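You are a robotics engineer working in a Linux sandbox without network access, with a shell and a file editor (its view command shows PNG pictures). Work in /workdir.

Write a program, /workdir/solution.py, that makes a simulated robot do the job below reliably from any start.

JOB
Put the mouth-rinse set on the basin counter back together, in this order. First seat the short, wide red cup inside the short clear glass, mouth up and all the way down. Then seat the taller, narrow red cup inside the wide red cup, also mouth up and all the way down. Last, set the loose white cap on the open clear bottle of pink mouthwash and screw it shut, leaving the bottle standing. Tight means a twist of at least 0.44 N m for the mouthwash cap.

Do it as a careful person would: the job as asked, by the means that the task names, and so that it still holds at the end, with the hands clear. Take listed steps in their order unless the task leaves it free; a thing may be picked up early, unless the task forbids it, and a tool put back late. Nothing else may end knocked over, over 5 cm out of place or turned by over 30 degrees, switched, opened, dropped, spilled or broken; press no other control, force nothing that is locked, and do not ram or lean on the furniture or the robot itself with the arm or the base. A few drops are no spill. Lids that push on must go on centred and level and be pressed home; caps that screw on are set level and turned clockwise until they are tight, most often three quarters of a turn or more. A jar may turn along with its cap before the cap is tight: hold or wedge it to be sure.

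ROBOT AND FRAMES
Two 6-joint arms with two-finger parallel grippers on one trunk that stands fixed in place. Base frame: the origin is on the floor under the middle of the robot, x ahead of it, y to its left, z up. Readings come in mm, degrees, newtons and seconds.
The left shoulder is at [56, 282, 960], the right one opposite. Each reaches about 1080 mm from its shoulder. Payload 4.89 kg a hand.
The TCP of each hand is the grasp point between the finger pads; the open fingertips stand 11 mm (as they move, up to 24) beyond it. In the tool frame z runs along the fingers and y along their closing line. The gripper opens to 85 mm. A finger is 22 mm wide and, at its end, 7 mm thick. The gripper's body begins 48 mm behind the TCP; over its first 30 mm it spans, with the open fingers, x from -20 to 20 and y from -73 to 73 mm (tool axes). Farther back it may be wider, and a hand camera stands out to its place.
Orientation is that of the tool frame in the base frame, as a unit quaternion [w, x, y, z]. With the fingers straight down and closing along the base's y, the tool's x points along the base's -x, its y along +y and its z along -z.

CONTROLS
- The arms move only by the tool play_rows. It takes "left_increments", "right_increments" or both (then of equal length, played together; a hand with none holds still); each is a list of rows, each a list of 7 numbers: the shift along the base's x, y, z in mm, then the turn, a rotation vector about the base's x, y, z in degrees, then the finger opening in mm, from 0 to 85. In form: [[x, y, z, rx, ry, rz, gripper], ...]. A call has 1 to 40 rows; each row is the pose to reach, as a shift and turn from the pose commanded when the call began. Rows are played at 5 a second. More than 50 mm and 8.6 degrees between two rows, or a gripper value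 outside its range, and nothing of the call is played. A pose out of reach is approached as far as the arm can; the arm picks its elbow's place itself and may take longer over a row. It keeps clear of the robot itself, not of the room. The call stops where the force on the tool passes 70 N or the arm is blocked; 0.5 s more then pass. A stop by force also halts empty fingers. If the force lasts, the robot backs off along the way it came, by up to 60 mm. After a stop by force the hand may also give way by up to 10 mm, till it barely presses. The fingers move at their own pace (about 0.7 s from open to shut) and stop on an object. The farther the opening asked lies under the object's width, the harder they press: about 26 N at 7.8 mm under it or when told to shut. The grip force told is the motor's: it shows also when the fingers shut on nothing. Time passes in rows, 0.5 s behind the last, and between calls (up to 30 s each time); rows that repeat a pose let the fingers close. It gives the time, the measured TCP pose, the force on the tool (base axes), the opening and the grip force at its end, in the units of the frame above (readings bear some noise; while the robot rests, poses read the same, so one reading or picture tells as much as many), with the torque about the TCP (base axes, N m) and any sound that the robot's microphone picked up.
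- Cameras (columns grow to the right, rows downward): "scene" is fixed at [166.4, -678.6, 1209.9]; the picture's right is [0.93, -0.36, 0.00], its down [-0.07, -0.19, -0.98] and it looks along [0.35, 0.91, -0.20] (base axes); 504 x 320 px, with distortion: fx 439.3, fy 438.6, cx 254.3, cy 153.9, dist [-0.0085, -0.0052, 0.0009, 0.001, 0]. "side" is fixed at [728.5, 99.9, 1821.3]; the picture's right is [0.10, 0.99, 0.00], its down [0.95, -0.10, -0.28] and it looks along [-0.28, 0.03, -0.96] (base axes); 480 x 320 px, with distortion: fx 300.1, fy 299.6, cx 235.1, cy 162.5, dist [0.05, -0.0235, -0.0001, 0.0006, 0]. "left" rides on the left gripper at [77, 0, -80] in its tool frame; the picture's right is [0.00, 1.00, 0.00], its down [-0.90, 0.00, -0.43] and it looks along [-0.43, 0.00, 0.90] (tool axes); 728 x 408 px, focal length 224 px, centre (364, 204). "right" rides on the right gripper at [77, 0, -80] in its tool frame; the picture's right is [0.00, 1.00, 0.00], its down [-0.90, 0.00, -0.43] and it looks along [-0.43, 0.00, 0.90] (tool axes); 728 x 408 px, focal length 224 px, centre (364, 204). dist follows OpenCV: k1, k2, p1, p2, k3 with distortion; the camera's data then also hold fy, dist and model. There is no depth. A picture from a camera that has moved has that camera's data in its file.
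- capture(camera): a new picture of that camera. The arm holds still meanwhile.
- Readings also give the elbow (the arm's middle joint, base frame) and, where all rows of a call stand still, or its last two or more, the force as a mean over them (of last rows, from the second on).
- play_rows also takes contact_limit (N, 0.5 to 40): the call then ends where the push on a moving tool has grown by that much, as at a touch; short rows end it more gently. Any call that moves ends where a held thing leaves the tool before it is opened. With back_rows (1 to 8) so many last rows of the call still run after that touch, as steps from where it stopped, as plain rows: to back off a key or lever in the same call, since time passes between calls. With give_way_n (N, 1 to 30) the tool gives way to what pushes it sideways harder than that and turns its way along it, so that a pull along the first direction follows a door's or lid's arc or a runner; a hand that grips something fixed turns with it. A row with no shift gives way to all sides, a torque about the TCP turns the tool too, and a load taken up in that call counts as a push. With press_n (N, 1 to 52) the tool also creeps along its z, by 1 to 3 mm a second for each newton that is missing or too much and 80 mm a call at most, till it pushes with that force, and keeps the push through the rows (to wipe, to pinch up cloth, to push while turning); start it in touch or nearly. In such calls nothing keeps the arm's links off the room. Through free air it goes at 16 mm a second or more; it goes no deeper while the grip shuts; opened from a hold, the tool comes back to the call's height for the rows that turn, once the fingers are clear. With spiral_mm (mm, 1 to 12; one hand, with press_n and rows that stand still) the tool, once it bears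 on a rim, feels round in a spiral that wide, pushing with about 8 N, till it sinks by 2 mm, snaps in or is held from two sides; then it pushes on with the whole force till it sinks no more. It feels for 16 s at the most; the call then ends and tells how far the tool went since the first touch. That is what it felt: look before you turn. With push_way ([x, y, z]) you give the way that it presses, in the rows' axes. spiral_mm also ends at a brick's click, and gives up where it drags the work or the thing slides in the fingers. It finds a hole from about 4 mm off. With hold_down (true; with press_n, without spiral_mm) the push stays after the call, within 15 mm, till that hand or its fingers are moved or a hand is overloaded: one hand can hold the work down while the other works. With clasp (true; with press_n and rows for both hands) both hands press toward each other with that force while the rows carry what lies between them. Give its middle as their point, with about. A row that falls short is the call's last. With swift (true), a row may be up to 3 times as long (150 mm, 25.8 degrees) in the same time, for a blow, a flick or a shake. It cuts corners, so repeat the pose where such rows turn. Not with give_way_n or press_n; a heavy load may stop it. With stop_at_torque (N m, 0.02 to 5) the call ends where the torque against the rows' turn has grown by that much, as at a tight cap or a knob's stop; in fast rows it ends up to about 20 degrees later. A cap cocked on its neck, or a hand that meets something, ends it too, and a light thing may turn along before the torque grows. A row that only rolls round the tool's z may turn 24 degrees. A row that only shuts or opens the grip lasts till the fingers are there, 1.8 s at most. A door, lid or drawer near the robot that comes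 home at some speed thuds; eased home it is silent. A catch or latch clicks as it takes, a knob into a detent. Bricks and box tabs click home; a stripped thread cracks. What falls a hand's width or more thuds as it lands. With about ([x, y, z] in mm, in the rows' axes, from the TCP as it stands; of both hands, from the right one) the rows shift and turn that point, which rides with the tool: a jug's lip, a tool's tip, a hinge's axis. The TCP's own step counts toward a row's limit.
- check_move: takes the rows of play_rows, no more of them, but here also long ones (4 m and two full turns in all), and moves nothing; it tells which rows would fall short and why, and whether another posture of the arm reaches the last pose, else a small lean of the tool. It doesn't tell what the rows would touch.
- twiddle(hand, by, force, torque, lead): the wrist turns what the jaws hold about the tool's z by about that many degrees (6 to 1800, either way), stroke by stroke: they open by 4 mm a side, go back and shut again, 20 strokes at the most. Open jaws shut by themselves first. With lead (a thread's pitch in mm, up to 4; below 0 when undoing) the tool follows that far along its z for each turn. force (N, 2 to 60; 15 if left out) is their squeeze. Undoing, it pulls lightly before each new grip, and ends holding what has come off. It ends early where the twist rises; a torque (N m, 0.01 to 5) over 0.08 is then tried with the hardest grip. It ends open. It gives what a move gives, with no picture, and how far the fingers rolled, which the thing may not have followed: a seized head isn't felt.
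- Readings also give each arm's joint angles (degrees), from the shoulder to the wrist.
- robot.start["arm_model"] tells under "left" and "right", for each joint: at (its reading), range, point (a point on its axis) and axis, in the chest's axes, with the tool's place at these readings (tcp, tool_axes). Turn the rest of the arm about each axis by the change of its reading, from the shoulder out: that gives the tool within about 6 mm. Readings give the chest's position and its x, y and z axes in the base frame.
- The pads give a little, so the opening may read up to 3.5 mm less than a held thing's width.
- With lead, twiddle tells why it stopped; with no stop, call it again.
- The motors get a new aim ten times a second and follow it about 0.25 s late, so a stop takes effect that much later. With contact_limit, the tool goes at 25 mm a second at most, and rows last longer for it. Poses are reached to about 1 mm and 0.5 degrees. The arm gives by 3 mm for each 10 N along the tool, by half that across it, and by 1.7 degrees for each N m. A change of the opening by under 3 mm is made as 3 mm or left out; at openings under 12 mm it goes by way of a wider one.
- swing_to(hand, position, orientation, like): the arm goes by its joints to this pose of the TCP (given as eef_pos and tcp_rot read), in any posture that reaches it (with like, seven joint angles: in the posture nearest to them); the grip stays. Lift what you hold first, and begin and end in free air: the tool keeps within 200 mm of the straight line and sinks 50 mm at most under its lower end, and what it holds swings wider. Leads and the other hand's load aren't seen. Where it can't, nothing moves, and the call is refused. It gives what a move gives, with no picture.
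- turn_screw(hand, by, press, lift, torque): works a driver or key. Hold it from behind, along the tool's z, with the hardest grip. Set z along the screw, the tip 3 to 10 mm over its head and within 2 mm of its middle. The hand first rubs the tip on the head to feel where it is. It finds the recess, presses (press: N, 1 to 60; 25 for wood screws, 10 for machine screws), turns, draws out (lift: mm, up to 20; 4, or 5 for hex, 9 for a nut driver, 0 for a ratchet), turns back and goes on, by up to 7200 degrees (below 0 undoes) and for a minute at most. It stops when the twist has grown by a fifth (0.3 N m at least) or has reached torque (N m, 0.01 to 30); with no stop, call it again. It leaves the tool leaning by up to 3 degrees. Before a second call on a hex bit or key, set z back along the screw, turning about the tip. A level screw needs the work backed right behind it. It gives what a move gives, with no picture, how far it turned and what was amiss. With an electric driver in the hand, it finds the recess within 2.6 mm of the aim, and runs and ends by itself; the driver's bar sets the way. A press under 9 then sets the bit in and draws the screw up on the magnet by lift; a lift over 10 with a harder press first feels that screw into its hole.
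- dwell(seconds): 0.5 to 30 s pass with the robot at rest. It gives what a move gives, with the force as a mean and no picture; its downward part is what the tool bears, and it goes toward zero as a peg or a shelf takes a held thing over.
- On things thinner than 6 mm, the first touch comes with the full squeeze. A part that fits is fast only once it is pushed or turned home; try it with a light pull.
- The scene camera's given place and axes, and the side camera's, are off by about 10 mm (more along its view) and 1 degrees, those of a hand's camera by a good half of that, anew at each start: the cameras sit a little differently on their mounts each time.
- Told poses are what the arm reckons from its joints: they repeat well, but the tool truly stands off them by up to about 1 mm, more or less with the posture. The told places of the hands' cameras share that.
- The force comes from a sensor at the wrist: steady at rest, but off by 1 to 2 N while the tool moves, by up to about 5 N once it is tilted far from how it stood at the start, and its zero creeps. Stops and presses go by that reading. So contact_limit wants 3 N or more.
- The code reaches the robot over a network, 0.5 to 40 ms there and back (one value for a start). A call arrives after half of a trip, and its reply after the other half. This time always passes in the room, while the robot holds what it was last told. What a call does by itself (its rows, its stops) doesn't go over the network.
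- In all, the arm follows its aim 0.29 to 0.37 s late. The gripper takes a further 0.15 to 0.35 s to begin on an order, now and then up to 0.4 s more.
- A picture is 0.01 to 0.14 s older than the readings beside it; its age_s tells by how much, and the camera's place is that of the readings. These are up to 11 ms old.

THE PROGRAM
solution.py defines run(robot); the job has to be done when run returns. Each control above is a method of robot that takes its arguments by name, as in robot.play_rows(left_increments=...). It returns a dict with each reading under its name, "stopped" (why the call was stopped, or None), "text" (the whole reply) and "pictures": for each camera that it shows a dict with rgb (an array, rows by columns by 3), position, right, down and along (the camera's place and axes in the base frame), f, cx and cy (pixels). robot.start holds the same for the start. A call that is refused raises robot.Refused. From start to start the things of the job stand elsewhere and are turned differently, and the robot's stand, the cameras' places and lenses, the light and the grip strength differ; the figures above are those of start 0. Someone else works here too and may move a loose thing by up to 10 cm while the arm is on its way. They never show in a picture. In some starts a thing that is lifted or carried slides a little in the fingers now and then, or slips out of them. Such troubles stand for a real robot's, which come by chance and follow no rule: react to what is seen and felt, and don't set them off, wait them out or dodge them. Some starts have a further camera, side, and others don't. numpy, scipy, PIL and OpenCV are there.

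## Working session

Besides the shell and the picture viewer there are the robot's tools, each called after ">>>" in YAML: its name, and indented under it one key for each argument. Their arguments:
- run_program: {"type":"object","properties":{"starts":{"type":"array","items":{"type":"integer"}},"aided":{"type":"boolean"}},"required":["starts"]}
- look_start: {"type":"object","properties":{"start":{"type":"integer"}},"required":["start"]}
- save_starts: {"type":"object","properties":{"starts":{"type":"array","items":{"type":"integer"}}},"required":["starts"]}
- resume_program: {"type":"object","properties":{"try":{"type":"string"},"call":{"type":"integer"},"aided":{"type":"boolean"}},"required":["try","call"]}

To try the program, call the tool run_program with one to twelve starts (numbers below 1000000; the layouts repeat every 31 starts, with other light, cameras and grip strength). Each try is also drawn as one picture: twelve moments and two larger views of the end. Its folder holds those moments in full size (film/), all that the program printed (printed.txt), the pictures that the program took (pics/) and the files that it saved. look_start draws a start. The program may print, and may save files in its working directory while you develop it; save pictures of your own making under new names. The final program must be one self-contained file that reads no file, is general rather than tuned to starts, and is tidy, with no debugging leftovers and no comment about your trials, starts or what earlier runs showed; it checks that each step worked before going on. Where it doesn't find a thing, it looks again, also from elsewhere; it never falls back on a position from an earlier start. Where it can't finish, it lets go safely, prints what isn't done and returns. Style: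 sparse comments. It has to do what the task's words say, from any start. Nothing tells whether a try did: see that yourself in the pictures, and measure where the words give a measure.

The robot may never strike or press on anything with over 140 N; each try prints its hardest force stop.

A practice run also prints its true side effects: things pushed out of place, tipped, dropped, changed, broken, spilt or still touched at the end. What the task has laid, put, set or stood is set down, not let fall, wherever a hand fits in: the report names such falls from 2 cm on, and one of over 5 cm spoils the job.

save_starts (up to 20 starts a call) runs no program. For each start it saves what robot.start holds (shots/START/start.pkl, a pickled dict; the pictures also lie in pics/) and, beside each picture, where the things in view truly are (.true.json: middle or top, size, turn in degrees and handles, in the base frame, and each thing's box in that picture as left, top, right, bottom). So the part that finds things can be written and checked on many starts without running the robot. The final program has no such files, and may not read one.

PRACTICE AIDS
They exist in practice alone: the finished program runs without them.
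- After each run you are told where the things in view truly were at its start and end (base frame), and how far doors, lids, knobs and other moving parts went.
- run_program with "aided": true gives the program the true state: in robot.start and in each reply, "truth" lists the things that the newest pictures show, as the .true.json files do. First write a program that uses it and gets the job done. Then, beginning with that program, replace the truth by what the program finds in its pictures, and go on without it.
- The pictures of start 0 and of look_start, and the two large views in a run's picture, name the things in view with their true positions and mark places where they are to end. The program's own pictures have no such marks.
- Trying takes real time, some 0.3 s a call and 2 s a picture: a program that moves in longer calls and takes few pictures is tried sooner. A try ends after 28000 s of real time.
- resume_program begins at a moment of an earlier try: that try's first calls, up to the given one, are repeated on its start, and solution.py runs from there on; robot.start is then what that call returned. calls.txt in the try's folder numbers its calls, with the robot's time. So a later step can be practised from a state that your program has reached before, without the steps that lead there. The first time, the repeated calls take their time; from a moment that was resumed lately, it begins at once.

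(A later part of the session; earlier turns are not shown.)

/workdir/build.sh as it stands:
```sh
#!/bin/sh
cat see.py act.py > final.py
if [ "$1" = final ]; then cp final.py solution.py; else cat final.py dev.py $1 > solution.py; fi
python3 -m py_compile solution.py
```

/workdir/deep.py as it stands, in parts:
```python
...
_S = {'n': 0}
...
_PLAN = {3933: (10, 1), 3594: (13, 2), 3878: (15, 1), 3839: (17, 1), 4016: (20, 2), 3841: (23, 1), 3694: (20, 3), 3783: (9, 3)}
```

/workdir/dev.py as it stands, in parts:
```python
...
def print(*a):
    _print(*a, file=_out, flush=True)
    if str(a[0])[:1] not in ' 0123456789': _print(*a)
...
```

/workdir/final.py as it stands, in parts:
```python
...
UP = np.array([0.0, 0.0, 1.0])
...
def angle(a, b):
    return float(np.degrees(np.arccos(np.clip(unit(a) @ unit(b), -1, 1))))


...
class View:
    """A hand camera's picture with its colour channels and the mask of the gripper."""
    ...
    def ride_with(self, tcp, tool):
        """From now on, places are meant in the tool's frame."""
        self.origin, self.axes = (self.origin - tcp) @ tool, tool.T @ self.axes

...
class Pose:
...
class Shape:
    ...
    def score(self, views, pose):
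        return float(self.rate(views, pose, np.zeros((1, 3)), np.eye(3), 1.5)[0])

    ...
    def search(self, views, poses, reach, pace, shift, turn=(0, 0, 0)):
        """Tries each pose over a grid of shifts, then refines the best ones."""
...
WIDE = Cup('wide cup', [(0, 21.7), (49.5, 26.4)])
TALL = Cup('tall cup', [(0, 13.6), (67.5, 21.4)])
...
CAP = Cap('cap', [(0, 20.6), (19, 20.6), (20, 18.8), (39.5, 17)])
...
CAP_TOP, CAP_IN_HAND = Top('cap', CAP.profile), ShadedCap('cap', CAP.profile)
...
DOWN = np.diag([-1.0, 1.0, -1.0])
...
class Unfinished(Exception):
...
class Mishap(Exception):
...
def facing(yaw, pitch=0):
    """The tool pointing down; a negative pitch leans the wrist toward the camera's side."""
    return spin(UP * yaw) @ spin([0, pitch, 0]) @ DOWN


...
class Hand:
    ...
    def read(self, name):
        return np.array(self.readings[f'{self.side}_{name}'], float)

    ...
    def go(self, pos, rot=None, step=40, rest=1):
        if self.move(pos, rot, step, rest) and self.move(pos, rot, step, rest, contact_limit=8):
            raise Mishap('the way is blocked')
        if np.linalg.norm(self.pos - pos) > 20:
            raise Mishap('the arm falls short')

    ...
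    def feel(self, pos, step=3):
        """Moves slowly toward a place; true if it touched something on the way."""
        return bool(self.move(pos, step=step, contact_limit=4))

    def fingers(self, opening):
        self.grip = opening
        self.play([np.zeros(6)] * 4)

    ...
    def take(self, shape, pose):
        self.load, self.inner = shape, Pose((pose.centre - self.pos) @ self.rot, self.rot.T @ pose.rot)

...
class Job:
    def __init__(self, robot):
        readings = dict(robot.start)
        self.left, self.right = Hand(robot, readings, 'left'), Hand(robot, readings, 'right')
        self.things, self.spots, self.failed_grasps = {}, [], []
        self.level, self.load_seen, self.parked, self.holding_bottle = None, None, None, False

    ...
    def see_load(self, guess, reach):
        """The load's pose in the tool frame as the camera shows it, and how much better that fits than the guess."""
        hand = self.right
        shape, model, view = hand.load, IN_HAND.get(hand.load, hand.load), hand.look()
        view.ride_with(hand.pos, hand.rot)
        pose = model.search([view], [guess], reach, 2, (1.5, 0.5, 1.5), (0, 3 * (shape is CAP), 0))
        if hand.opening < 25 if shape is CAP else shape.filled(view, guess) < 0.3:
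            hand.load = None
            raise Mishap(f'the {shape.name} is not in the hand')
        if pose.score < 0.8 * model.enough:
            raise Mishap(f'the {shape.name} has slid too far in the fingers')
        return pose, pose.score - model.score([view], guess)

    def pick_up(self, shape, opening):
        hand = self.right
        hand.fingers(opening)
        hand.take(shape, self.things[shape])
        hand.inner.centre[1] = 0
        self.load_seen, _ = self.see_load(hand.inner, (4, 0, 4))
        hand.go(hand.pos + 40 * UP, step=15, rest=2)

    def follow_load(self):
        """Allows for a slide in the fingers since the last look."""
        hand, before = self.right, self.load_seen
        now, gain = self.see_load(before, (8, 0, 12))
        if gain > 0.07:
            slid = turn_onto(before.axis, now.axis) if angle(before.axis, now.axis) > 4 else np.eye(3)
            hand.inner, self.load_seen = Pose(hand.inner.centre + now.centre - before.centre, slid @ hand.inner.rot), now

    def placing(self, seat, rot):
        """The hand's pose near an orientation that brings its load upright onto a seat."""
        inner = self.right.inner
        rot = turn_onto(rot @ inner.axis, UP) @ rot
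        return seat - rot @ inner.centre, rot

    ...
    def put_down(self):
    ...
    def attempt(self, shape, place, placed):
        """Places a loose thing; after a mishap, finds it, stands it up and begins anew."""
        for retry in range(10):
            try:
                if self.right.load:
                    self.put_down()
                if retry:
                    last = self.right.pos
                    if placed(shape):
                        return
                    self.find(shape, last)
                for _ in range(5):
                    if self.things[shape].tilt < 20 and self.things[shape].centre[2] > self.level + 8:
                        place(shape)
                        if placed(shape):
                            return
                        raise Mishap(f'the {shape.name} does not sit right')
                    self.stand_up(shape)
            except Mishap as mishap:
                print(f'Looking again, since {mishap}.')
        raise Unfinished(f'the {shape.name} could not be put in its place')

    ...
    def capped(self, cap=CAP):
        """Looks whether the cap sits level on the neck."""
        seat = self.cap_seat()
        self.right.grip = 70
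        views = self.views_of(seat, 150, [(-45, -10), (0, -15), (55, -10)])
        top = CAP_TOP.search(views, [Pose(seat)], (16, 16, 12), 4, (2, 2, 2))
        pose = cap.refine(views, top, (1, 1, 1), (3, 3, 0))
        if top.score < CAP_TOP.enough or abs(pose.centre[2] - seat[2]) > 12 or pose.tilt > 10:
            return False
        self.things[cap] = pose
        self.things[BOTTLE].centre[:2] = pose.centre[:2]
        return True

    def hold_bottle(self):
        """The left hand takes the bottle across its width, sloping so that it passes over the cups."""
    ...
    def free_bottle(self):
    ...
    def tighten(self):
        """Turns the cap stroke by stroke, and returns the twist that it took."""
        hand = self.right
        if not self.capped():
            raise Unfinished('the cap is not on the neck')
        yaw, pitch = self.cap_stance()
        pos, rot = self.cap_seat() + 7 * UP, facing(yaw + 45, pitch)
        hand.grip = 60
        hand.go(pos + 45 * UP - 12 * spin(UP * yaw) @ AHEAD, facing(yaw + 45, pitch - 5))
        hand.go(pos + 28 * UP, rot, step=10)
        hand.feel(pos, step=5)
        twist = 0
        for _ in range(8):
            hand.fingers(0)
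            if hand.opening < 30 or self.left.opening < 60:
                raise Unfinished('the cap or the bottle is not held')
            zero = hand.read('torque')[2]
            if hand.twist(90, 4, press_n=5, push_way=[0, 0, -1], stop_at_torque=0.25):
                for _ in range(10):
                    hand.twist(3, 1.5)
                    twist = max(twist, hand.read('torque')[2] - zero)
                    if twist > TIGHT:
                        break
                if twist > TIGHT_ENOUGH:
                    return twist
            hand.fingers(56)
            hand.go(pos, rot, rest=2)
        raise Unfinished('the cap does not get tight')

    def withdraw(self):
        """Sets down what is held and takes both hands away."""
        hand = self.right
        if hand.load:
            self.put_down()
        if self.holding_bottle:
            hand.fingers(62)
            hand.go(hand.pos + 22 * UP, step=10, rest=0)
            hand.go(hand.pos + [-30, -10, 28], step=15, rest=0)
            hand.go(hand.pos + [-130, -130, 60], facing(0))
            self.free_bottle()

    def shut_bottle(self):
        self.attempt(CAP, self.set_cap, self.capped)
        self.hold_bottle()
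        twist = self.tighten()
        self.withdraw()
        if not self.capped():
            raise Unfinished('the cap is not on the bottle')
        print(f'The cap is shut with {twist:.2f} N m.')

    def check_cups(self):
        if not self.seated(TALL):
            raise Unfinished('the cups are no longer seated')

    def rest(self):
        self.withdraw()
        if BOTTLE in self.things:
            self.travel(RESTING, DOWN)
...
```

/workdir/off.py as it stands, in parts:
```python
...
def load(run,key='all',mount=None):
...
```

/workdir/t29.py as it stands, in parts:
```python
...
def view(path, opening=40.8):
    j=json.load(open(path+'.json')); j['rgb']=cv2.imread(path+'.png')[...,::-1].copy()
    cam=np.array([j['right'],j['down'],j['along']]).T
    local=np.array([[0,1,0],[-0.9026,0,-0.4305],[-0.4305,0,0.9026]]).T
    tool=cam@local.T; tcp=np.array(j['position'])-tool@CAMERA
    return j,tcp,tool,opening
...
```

```bash
cd /workdir && for s in 95 96 97 102 107; do echo == $s; sed -n '/measure_bottle/,/capped True/p' runs/038_start$s/dev.txt | grep -v "in_place\|reach_for" | cut -c1-190 | sed 's/row [0-9]* (right hand): the force on the tool changed by as much as/TOUCH/' | head -44; done
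```

```text
== 95
136s [88] #28  measure_bottle  bottle [ 830.4 -163.6  921. ] t0 s0.53 err [ 0.4 -1.6 -1. ] t0
   [96] r [450.6, 48.8, 849.2] F [-0.9, -0.2, 0.3] Tz 0.02 op 66.4 85.1 
  SEE [-1.3 -0.8  8.1] 0.80 gain 0.11
  SEE [-1.3 -1.   7.8] 0.76 gain 0.01
158s [103] #32  follow_load  [0.2 0.  6.8] t0 err [-0.4 -0.6 -2. ] t0
   [108] r [829.9, -163.4, 1035.5] F [-0.8, 0.5, 1.1] Tz 0.03 op 41.3 85.1 TOUCH [830.0, -163.0, 1031.0] 0 -76.0 [829.0, -163.0, 92
   [110] r [830.8, -163.7, 1022.4] F [-0.4, -0.1, 0.2] Tz 0.01 op 54.4 85.1  [828.0, -163.0, 1031.0] 0 -76.0 [828.0, -163.0, 922.0] 0 -90.0
  DEEPENED by 13
  SEE [-0.  -0.9 -5.1] 0.78 gain 0.40
178s [115] #33  follow_load  [ 1.4 -0.1 -6.5] t0 err [ 0.2 -1.  -2.4] t0
   [117] r [831.3, -162.3, 1022.6] F [-0.2, 0.5, 1.7] Tz 0.01 op 40.8 85.1 TOUCH [830.0, -162.0, 1031.0] 0 -76.0 [831.0, -162.0, 92
187s [119] #33 set_cap  cap [450.5  48.6 842.4] t0 s0.84 err [-380.5  209.6 -188.6] t0
194s [125] #36 capped True cap [ 831.2 -162.6 1029.4] t1 s0.50 err [ 0.2 -1.6 -1.6] t0
== 96
169s [110] #42  measure_bottle  bottle [748.  -19.7 920.9] t0 s0.52 err [ 0.   0.3 -1.1] t0
   [118] r [399.3, 149.5, 850.0] F [0.7, -1.0, 0.1] Tz 0.0 op 66.0 85.2 
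  SEE [-1.7 -0.3  8.5] 0.81 gain 0.16
   [128] r [748.2, -19.3, 1036.4] F [-0.1, -1.1, 1.0] Tz -0.01 op 41.2 85.2 TOUCH [749.0, -19.0, 1031.0] 0 -64.0 [748.0, -19.0, 923
   [130] r [748.3, -19.4, 1021.3] F [-0.2, -1.3, 0.6] Tz 0.03 op 54.0 85.2  [747.0, -19.0, 1031.0] 0 -64.0 [747.0, -19.0, 922.0] 0 -90.0
  DEEPENED by 15
  SEE [-0.8  0.2 -6.9] 0.90 gain 0.67
208s [135] #46  follow_load  [ 1.3  0.5 -8.6] t0 err [-0.9  0.  -0.7] t1
  SEE [-0.7 -0.6 -6.6] 0.73 gain 0.09
210s [137] #47  follow_load  [ 1.4 -0.3 -8.3] t0 err [-0.6 -0.3 -1.2] t0
   [139] r [748.9, -18.3, 1021.7] F [0.1, -0.9, 0.4] Tz 0.01 op 40.8 85.2 TOUCH [749.0, -19.0, 1031.0] 1 -64.0 [748.0, -18.0, 923.0
219s [141] #47 set_cap  cap [399.  149.7 843.4] t0 s0.85 err [-348.   166.7 -187.6] t0
226s [147] #50 capped True cap [ 747.6  -15.9 1028.6] t0 s0.48 err [ 0.6  1.1 -2.4] t0
== 97
122s [77] #28  measure_bottle  bottle [779.6 -28.1 919.2] t0 s0.55 err [-0.4 -0.1 -2.8] t0
   [85] r [397.9, 99.8, 850.9] F [-0.2, 0.8, 0.4] Tz -0.01 op 66.8 85.2 
  SEE [-3.1 -0.4 11.2] 0.82 gain 0.25
  SLID [91] [-1.9 -0.8  6.4] [-1.7 -0.1  0.8] tilt 0
   [95] r [780.8, -28.3, 1031.5] F [-0.6, 0.4, 1.9] Tz 0.01 op 40.8 85.2  [782.0, -27.0, 1031.0] 0 -64.0 [782.0, -27.0, 922.0] 0 -90.0
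   [97] r [780.5, -28.2, 1013.5] F [0.4, -0.1, 0.4] Tz 0.0 op 54.1 85.2  [782.0, -27.0, 1031.0] 0 -64.0 [782.0, -27.0, 922.0] 0 -90.0
  DEEPENED by 17
  SEE fails the cap has slid too far in the fingers
163s [102] #32  follow_load ! [0.4 0.  7.5] t0 err [ -2.8  -1.2 -24.3] t0
163s [102] #32 set_cap ! cap [397.6  99.5 843.4] t0 s0.88 err [-314.4   62.5 -246.6] t0
Looking again, since the cap has slid too far in the fingers.
   [107] r [420.3, 30.9, 845.8] F [-0.4, 0.6, 0.8] Tz 0.03 op 40.5 85.2 TOUCH
178s [109] #32 put_down  
188s [116] #35 capped False cap [420.   30.6 838.3] t0 s0.00 err [ 6.  -7.4 -5.7] t0
221s [135] #43  inspect True cap [412.4  38.  843.4] t0 s0.48 err [-1.6 -0.  -0.6] t0
221s [135] #43 find  cap [412.4  38.  843.4] t0 s0.48 err [-1.6 -0.  -0.6] t0
237s [144] #47  measure_bottle  bottle [781.6 -27.3 919.4] t0 s0.55 err [-0.4 -0.3 -2.6] t0
   [152] r [412.3, 38.5, 850.0] F [-0.3, 0.2, 0.6] Tz 0.02 op 66.5 85.2 
  SEE [-2.5 -0.3  9.7] 0.81 gain 0.21
  SEE [-1.2 -0.1  9.9] 0.85 gain 0.12
257s [159] #51  follow_load  [1.7 0.2 6.7] t0 err [-1.9 -0.6 -1.3] t0
  SEE [-1.1 -0.5 10.2] 0.77 gain 0.04
259s [161] #52  follow_load  [1.7 0.2 6.7] t0 err [-1.7 -0.1 -1.4] t0
   [163] r [783.8, -26.2, 1036.1] F [-0.1, -0.1, 1.2] Tz 0.01 op 41.7 85.2 TOUCH [784.0, -27.0, 1031.0] 0 -33.0 [785.0, -27.0, 923.
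268s [165] #52 set_cap  cap [412.   38.  843.4] t0 s0.87 err [-373.    66.  -187.6] t0
276s [171] #55 capped True cap [ 784.3  -27.5 1027.7] t1 s0.49 err [-0.7  0.5 -3.3] t0
== 102
182s [118] #41  measure_bottle  bottle [780.1 -30.3 920.1] t0 s0.56 err [ 0.1 -0.3 -1.9] t0
   [126] r [399.2, 99.3, 850.0] F [-0.5, -0.2, 0.6] Tz 0.04 op 65.9 85.3 
  SEE [-1.6 -0.6  8.9] 0.81 gain 0.08
   [136] r [779.2, -30.2, 1036.0] F [-0.2, 0.3, 0.2] Tz 0.02 op 41.3 85.3 TOUCH [780.0, -30.0, 1031.0] 1 -66.0 [779.0, -29.0, 923.0
   [138] r [779.9, -30.8, 1013.0] F [-0.4, -0.2, 0.2] Tz 0.03 op 54.3 85.3  [779.0, -28.0, 1031.0] 0 -66.0 [779.0, -28.0, 922.0] 0 -90.0
  DEEPENED by 23
  SEE fails the cap has slid too far in the fingers
222s [143] #45  follow_load ! [-0.2  0.   7.3] t0 err [ -0.5  -0.9 -23.8] t0
222s [143] #45 set_cap ! cap [399.4  99.4 842.7] t0 s0.83 err [-315.6   60.4 -245.3] t0
Looking again, since the cap has slid too far in the fingers.
   [148] r [407.1, 43.3, 846.1] F [0.0, -0.1, 1.1] Tz 0.03 op 40.8 85.3 TOUCH
237s [150] #45 put_down  
247s [157] #48 capped False cap [407.2  43.5 838.8] t0 s0.00 err [ 8.2 -6.5 -5.2] t0
280s [176] #56  inspect True cap [398.9  49.  842.7] t0 s0.54 err [-0.1 -1.  -1.3] t0
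280s [176] #56 find  cap [398.9  49.  842.7] t0 s0.54 err [-0.1 -1.  -1.3] t0
297s [185] #60  measure_bottle  bottle [779.7 -34.6 920.1] t0 s0.56 err [-0.3  0.4 -1.9] t0
   [193] r [398.7, 49.1, 849.8] F [-0.2, 0.2, 0.6] Tz 0.02 op 66.4 85.3 
  SEE [-1.6 -0.7  8.6] 0.81 gain 0.10
  SEE [-2.1 -0.4  8.8] 0.79 gain 0.03
317s [200] #64  follow_load  [-0.3  0.   7. ] t0 err [-0.3 -0.2 -2.1] t1
  SEE [-1.4 -0.6  7.9] 0.74 gain 0.02
319s [202] #65  follow_load  [-0.3  0.   7. ] t0 err [-0.2  0.2 -2.2] t1
   [204] r [779.7, -33.7, 1035.9] F [-0.5, 0.5, 0.5] Tz 0.02 op 42.1 85.3 TOUCH [780.0, -34.0, 1031.0] 1 -25.0 [779.0, -32.0, 923.0
328s [206] #65 set_cap  cap [399.   49.1 842.7] t0 s0.84 err [-380.    81.1 -188.3] t0
335s [212] #68 capped True cap [ 778.8  -31.6 1028.5] t0 s0.49 err [-0.2  0.4 -2.5] t0
== 107
118s [78] #27  measure_bottle  bottle [830.6 -26.9 921.3] t0 s0.59 err [ 0.6  0.1 -0.7] t0
   [86] r [448.6, 99.9, 850.8] F [0.5, -0.1, -0.7] Tz 0.01 op 66.4 85.2 
  SEE [-1.   0.3  8.3] 0.87 gain 0.12
  SEE [-1.   0.3  8.8] 0.86 gain 0.03
138s [93] #31  follow_load  [0.7 0.  6.9] t0 err [-0.3 -1.1 -0.9] t1
  SEE [-0.7  0.4  8.4] 0.83 gain 0.02
140s [95] #32  follow_load  [0.7 0.  6.9] t0 err [-0.9 -1.  -0.5] t2
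   [99] r [830.3, -27.2, 1037.5] F [0.2, -0.6, 0.1] Tz 0.01 op 41.2 85.2 TOUCH [831.0, -27.0, 1031.0] 1 -68.0 [833.0, -29.0, 923.0]
   [101] r [830.4, -26.9, 1028.4] F [0.3, -0.2, -1.2] Tz 0.01 op 54.0 85.2  [835.0, -30.0, 1031.0] 0 -68.0 [835.0, -30.0, 922.0] 0 -89.0
  DEEPENED by 9
   [107] r [830.6, -26.9, 1045.0] F [0.0, -0.3, -0.6] Tz 0.02 op 41.2 85.2 TOUCH [831.0, -26.0, 1047.0] 1 -68.0 [838.0, -33.0, 922.
  SEE [-1.2  0.2 -0.3] 0.81 gain 0.46
164s [110] #33  follow_load  [ 0.6 -0.1 -1.8] t0 err [-0.9 -0.8 -0.6] t1
   [112] r [831.7, -26.1, 1044.8] F [0.7, 0.1, -0.4] Tz 0.01 op 41.2 85.2 TOUCH  [832.0, -26.0, 1047.0] 1 -68.0 [838.0, -33.0, 922.0
  SEE [-1.1  0.3 -0.4] 0.81 gain -0.00
169s [115] #34  follow_load  [ 0.6 -0.1 -1.8] t0 err [-0.4 -0.4 -1.1] t1
   [117] r [833.8, -26.7, 1044.9] F [0.0, 0.0, 0.1] Tz 0.01 op 41.2 85.2 TOUCH  [834.0, -26.0, 1047.0] 1 -68.0 [838.0, -33.0, 922.0]
  SEE [-1.2  0.2 -0.2] 0.78 gain 0.00
174s [120] #35  follow_load  [ 0.6 -0.1 -1.8] t0 err [-0.9 -0.3 -0.6] t1
   [122] r [828.4, -26.8, 1045.4] F [0.0, 0.0, 1.1] Tz -0.01 op 41.2 85.2 TOUCH  [829.0, -27.0, 1048.0] 1 -67.0 [838.0, -33.0, 922.0
  SEE [-1.3  0.1 -0.3] 0.81 gain 0.00
179s [125] #36  follow_load  [ 0.6 -0.1 -1.8] t0 err [-0.5 -1.1 -0.9] t1
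   [127] r [831.1, -23.8, 1045.0] F [0.3, 0.4, 0.5] Tz 0.01 op 41.2 85.2 TOUCH  [831.0, -24.0, 1047.0] 1 -68.0 [838.0, -33.0, 923.0]
  SEE [-1.2  0.4 -0.2] 0.79 gain -0.00
184s [130] #37  follow_load  [ 0.6 -0.1 -1.8] t0 err [-0.3 -0.8 -0.5] t1
   [132] r [831.9, -29.1, 1038.7] F [0.6, -1.0, 0.2] Tz 0.02 op 41.2 85.2 TOUCH  [832.0, -29.0, 1041.0] 1 -68.0 [837.0, -33.0, 923.0
188s [133] #37 set_cap ! cap [449.2  99.7 843.9] t0 s0.89 err [-381.8  128.7 -208.1] t1
Looking again, since the cap does not go onto the neck.
   [138] r [430.2, 31.4, 848.2] F [0.3, -0.2, -0.1] Tz 0.02 op 41.2 85.2 TOUCH
203s [140] #37 put_down  
210s [145] #39 capped False cap [429.7  30.7 849.8] t0 s0.00 err [-0.3 -1.3  5.8] t0
242s [164] #47  inspect True cap [429.4  31.9 843.9] t0 s0.52 err [-0.6 -0.1 -0.1] t0
242s [164] #47 find  cap [429.4  31.9 843.9] t0 s0.52 err [-0.6 -0.1 -0.1] t0
256s [171] #50  measure_bottle  bottle [837.8 -32.9 922. ] t0 s0.65 err [-0.2  0.1  0. ] t0
   [179] r [429.2, 32.1, 851.7] F [0.1, -0.5, -1.2] Tz 0.02 op 66.0 85.2 
  SEE [ 0.3 -0.2  9.3] 0.80 gain 0.12
  SEE [ 0.1 -0.3  8.8] 0.86 gain 0.04
277s [186] #54  follow_load  [2.1 0.  7.5] t0 err [-1.7 -0.2 -0.6] t0
  SEE [0.1 0.1 9.4] 0.82 gain 0.00
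278s [188] #55  follow_load  [2.1 0.  7.5] t0 err [-0.8 -0.3 -0.6] t1
   [190] r [838.1, -32.0, 1038.1] F [0.0, 0.2, -0.3] Tz 0.01 op 42.0 85.2 TOUCH [839.0, -32.0, 1031.0] 1 -31.0 [838.0, -31.0, 923.0
287s [192] #55 set_cap  cap [428.5  31.8 843.9] t0 s0.89 err [-409.5   61.8 -187.1] t0
291s [196] #57 capped True cap [ 838.3  -29.5 1029.4] t1 s0.53 err [ 0.3  0.5 -1.6] t0
```

```bash
cd /workdir && python3 - <<'E'
s=open('act.py').read()
def sub(a,b):
    global s
    assert s.count(a)==1,(s.count(a),a)
    s=s.replace(a,b)
def between(a,b,new):
    global s
    i=s.index(a); j=s.index(b,i); s=s[:i]+new+s[j:]
sub("self.level, self.load_seen, self.parked, self.holding_bottle = None, None, None, False",
    "self.level, self.grasp, self.parked, self.holding_bottle = None, None, None, False")
sub("raise Mishap(f'the {shape.name} has slid too far in the fingers')","raise Mishap(f'the {shape.name} does not sit as it should in the fingers')")
sub("        self.load_seen, _ = self.see_load(hand.inner, (4, 0, 4))\n","        self.grasp = hand.inner, self.see_load(hand.inner, (4, 0, 4))[0]\n")
between("    def follow_load(self):","    def placing(",'''    def follow_load(self):
        """Allows for a small slide along the fingers; after any other, the thing has to be taken anew."""
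        hand, (taken, seen) = self.right, self.grasp
        now, gain = self.see_load(seen, (6, 0, 22))
        slid = (now.centre - seen.centre) * (gain > 0.07)
        if (abs(slid) > (3, 3, 12)).any() or angle(seen.axis, now.axis) > 6:
            raise Mishap(f'the {hand.load.name} has slid too far in the fingers')
        hand.inner = Pose(taken.centre + slid, taken.rot)

''')
sub("                if retry:\n","                if retry or shape not in self.things:\n")
sub("""abs(pose.centre[2] - seat[2]) > 12 or pose.tilt > 10:
            return False""","""abs(pose.centre[2] - seat[2]) > 12 or pose.tilt > 10:
            self.things.pop(cap, None)
            return False""")
sub('''        """Turns the cap stroke by stroke, and returns the twist that it took."""
        hand = self.right
        if not self.capped():
            raise Unfinished('the cap is not on the neck')
''','''        """Turns the cap stroke by stroke and returns the twist that it took; lifts it off if it has missed the thread."""
        hand = self.right
''')
sub("""            hand.go(pos, rot, rest=2)
        raise Unfinished('the cap does not get tight')
""","""            hand.go(pos, rot, rest=2)
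        hand.fingers(0)
        if hand.feel(pos + 25 * UP):
            raise Unfinished('the cap neither gets tight nor comes off')
        hand.take(CAP, Pose(hand.pos - (pos - self.things[CAP].centre) * UP))
        return 0
""")
between("    def withdraw(self):","    def check_cups(",'''    def withdraw(self):
        """Takes both hands away from the bottle and sets down what is held."""
        hand = self.right
        if self.holding_bottle:
            if not hand.load:
                hand.fingers(62)
                hand.go(hand.pos + 22 * UP, step=10, rest=0)
            hand.go(hand.pos + [-30, -10, 28], step=15, rest=0)
            hand.go(hand.pos + [-130, -130, 60], facing(0))
            self.free_bottle()
        if hand.load:
            self.put_down()

    def shut_bottle(self):
        for _ in range(3):
            self.attempt(CAP, self.set_cap, self.capped)
            self.hold_bottle()
            twist = self.tighten() if self.capped() else 0
            self.withdraw()
            if twist:
                if not self.capped():
                    raise Unfinished('the cap is not on the bottle')
                print(f'The cap is shut with {twist:.2f} N m.')
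                return
            print('Setting the cap on anew, since it has not caught the thread.')
        raise Unfinished('the cap does not get tight')

''')
open('act.py','w').write(s)
E
./build.sh final; cat > mk_inhand.py <<'E'
import glob,pickle,numpy as np,re,os,sys
from final import *
out=[]
N={'mouthwash cap':(36,44),'wide rinse cup':(29,34),'tall rinse cup':(17,22)}
for d in sorted(glob.glob('runs/02[2-9]*')+glob.glob('runs/03*')):
    if not os.path.exists(d+'/log.pkl'): continue
    m=re.search(r'mount \[(.*?)\]',open(d+'/dev.txt').read())
    if not m: continue
    mount=np.array(m[1].split(),float)
    for e in pickle.load(open(d+'/log.pkl','rb')):
        r=e[3]
        if e[1]!='right' or e[0].split('/')[-1] not in ('set_cap','nest','follow_load'): continue
        name=[n for n,(a,b) in N.items() if a<r['right_opening']<b]
        t=[t for t in e[4] or [] if name and t['name']==name[0]]
        if not t: continue
        w,x,y,z=r['right_tcp_rot']; R=Rotation.from_quat([x,y,z,w]).as_matrix(); p=np.array(r['right_eef_pos'])
        out.append(dict(run=d[5:],name=name[0],first=not e[0].endswith('follow_load'),pic=e[2],tcp=p,tool=R,opening=r['right_opening'],mount=mount,true=(np.array(t[0]['centre'])-p)@R,tilt=t[0]['tilt']))
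print(len(out),sum(o['first'] for o in out))
pickle.dump(out,open('inhand2.pkl','wb'))
E
python3 mk_inhand.py
cat > t31.py <<'E'
import pickle,numpy as np,time
from final import *
np.set_printoptions(precision=1,suppress=True,linewidth=170)
D=pickle.load(open('inhand2.pkl','rb'))
M={'mouthwash cap':CAP_IN_HAND,'wide rinse cup':WIDE,'tall rinse cup':TALL}
rows={k:[] for k in M}
for o in D:
    model=M[o['name']]; turn=(0,3*(model is CAP_IN_HAND),0)
    v=View(o['pic'],o['tcp'],o['tool'],o['opening'],o['mount']); v.ride_with(o['tcp'],o['tool'])
    if o['first']:
        if abs(o['true'][0])>15: continue
        base=model.search([v],[Pose(o['true']*[1,0,1],o['tool'].T)],(4,0,4),2,(1.5,.5,1.5),turn); t0=o['true']; continue
    for rep in range(3):
        p=model.search([v],[base],(6,0,22),2,(1.5,.5,1.5),turn); gain=p.score-model.score([v],base)
        slid=(p.centre-base.centre)*(gain>0.07); ang=angle(p.axis,base.axis)
        flag=p.score<0.8*model.enough or (abs(slid)>(3,3,12)).any() or ang>6
        true=o['true']-t0
        if not flag: rows[o['name']].append((p.score,*abs(slid-true),ang,abs(slid[0])))
        if (flag and rep==0) or (flag and abs(true[2])<11) or (not flag and abs(slid-true).max()>3): print('FLAG' if flag else 'BAD ',o['run'],o['name'],'now %.2f gain %.2f'%(p.score,gain),'true',true,'seen',p.centre-base.centre,'turn %.0f'%ang)
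for k,v in rows.items(): v=np.array(v); print(k,len(v),'min',v.min(0).round(2).tolist(),'max',v.max(0).round(2).tolist())
from t29 import view
d='runs/033_start28/pics/'
for n in ('110','115','118'):
    a=view(d+n+'_right'); v=View(*a,np.array([0.5,-3.5,9.1,0,-0.3,-0.6])); v.ride_with(a[1],a[2])
    if n=='110': base=CAP_IN_HAND.search([v],[Pose([0,0,5.],DOWN)],(4,0,4),2,(1.5,.5,1.5),(0,3,0)); continue
    for rep in range(3):
        p=CAP_IN_HAND.search([v],[base],(6,0,22),2,(1.5,.5,1.5),(0,3,0)); print(n,round(p.score,2),p.centre-base.centre,round(angle(p.axis,base.axis)))
E
python3 t31.py
```

```text
422 193
FLAG 038_start102 mouthwash cap now 0.79 gain 0.40 true [ -0.4   0.8 -21.5] seen [ -2.3   0.3 -19.4] turn 2
FLAG 038_start104 mouthwash cap now 0.72 gain 0.29 true [ -0.7  -0.4 -19.5] seen [ -2.9  -0.5 -16.8] turn 4
FLAG 038_start104 mouthwash cap now 0.69 gain 0.32 true [ -0.2  -0.1 -19.5] seen [ -3.2   0.3 -16.3] turn 5
FLAG 038_start104 mouthwash cap now 0.69 gain 0.31 true [ -0.3   0.1 -18.8] seen [ -3.7   1.2 -15. ] turn 7
FLAG 038_start95 mouthwash cap now 0.78 gain 0.40 true [  0.5   0.5 -13. ] seen [  1.3  -0.1 -13.2] turn 3
FLAG 038_start96 mouthwash cap now 0.90 gain 0.65 true [  1.1   0.5 -14.4] seen [  1.    0.4 -15.4] turn 1
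FLAG 038_start96 mouthwash cap now 0.73 gain 0.49 true [  1.2   0.1 -14.6] seen [  1.   -0.4 -15.1] turn 1
FLAG 038_start97 mouthwash cap now 0.86 gain 0.54 true [ -0.6  -0.4 -22.7] seen [ -0.4  -0.1 -23.1] turn 2
FLAG 038_start99 mouthwash cap now 0.64 gain 0.26 true [  1.    0.1 -21.4] seen [ -5.2  -0.6 -11.8] turn 10
mouthwash cap 315 min [0.69, 0.01, 0.0, 0.0, 0.01, 0.0] max [0.91, 1.84, 1.56, 2.05, 2.86, 1.73]
wide rinse cup 174 min [0.66, 0.01, 0.0, 0.0, 0.0, 0.0] max [0.82, 1.49, 1.19, 1.52, 0.0, 1.31]
tall rinse cup 171 min [0.59, 0.02, 0.0, 0.0, 0.0, 0.0] max [0.84, 1.29, 1.4, 1.06, 0.0, 1.86]
115 0.75 [ -2.3  -0.2 -20.9] 6
115 0.77 [ -2.3  -0.3 -21.1] 5
115 0.75 [ -2.8   0.1 -20.4] 6
118 0.71 [ -2.6   0.1 -20.5] 6
118 0.71 [ -2.5   0.2 -20.5] 6
118 0.71 [ -2.5   0.2 -20.4] 6
```

```bash
cd /workdir && sed -i 's/^_PLAN = .*/_PLAN = {3933: (10, 1), 3594: (0, 0), 3878: (15, 1), 3839: (0, 0), 4016: (20, 2), 3841: (11, 2), 3694: (20, 3), 3783: (14, 3)}/' deep.py && cat >> deep.py <<'E'
_twist = Hand.twist
def twist(self, degrees, rate, **o):
    r = self.robot.start
    k = sum(r['right_eef_pos']) + sum(r['left_eef_pos']) + r['pictures']['scene']['f']
    _S['t'] = _S.get('t', 0) + 1
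    if _PLAN[min(_PLAN, key=lambda q: abs(q - k))] == (0, 0) and _S['t'] <= 8: return None
    return _twist(self, degrees, rate, **o)
Hand.twist = twist
E
./build.sh deep.py
```

```text
(no output)
```

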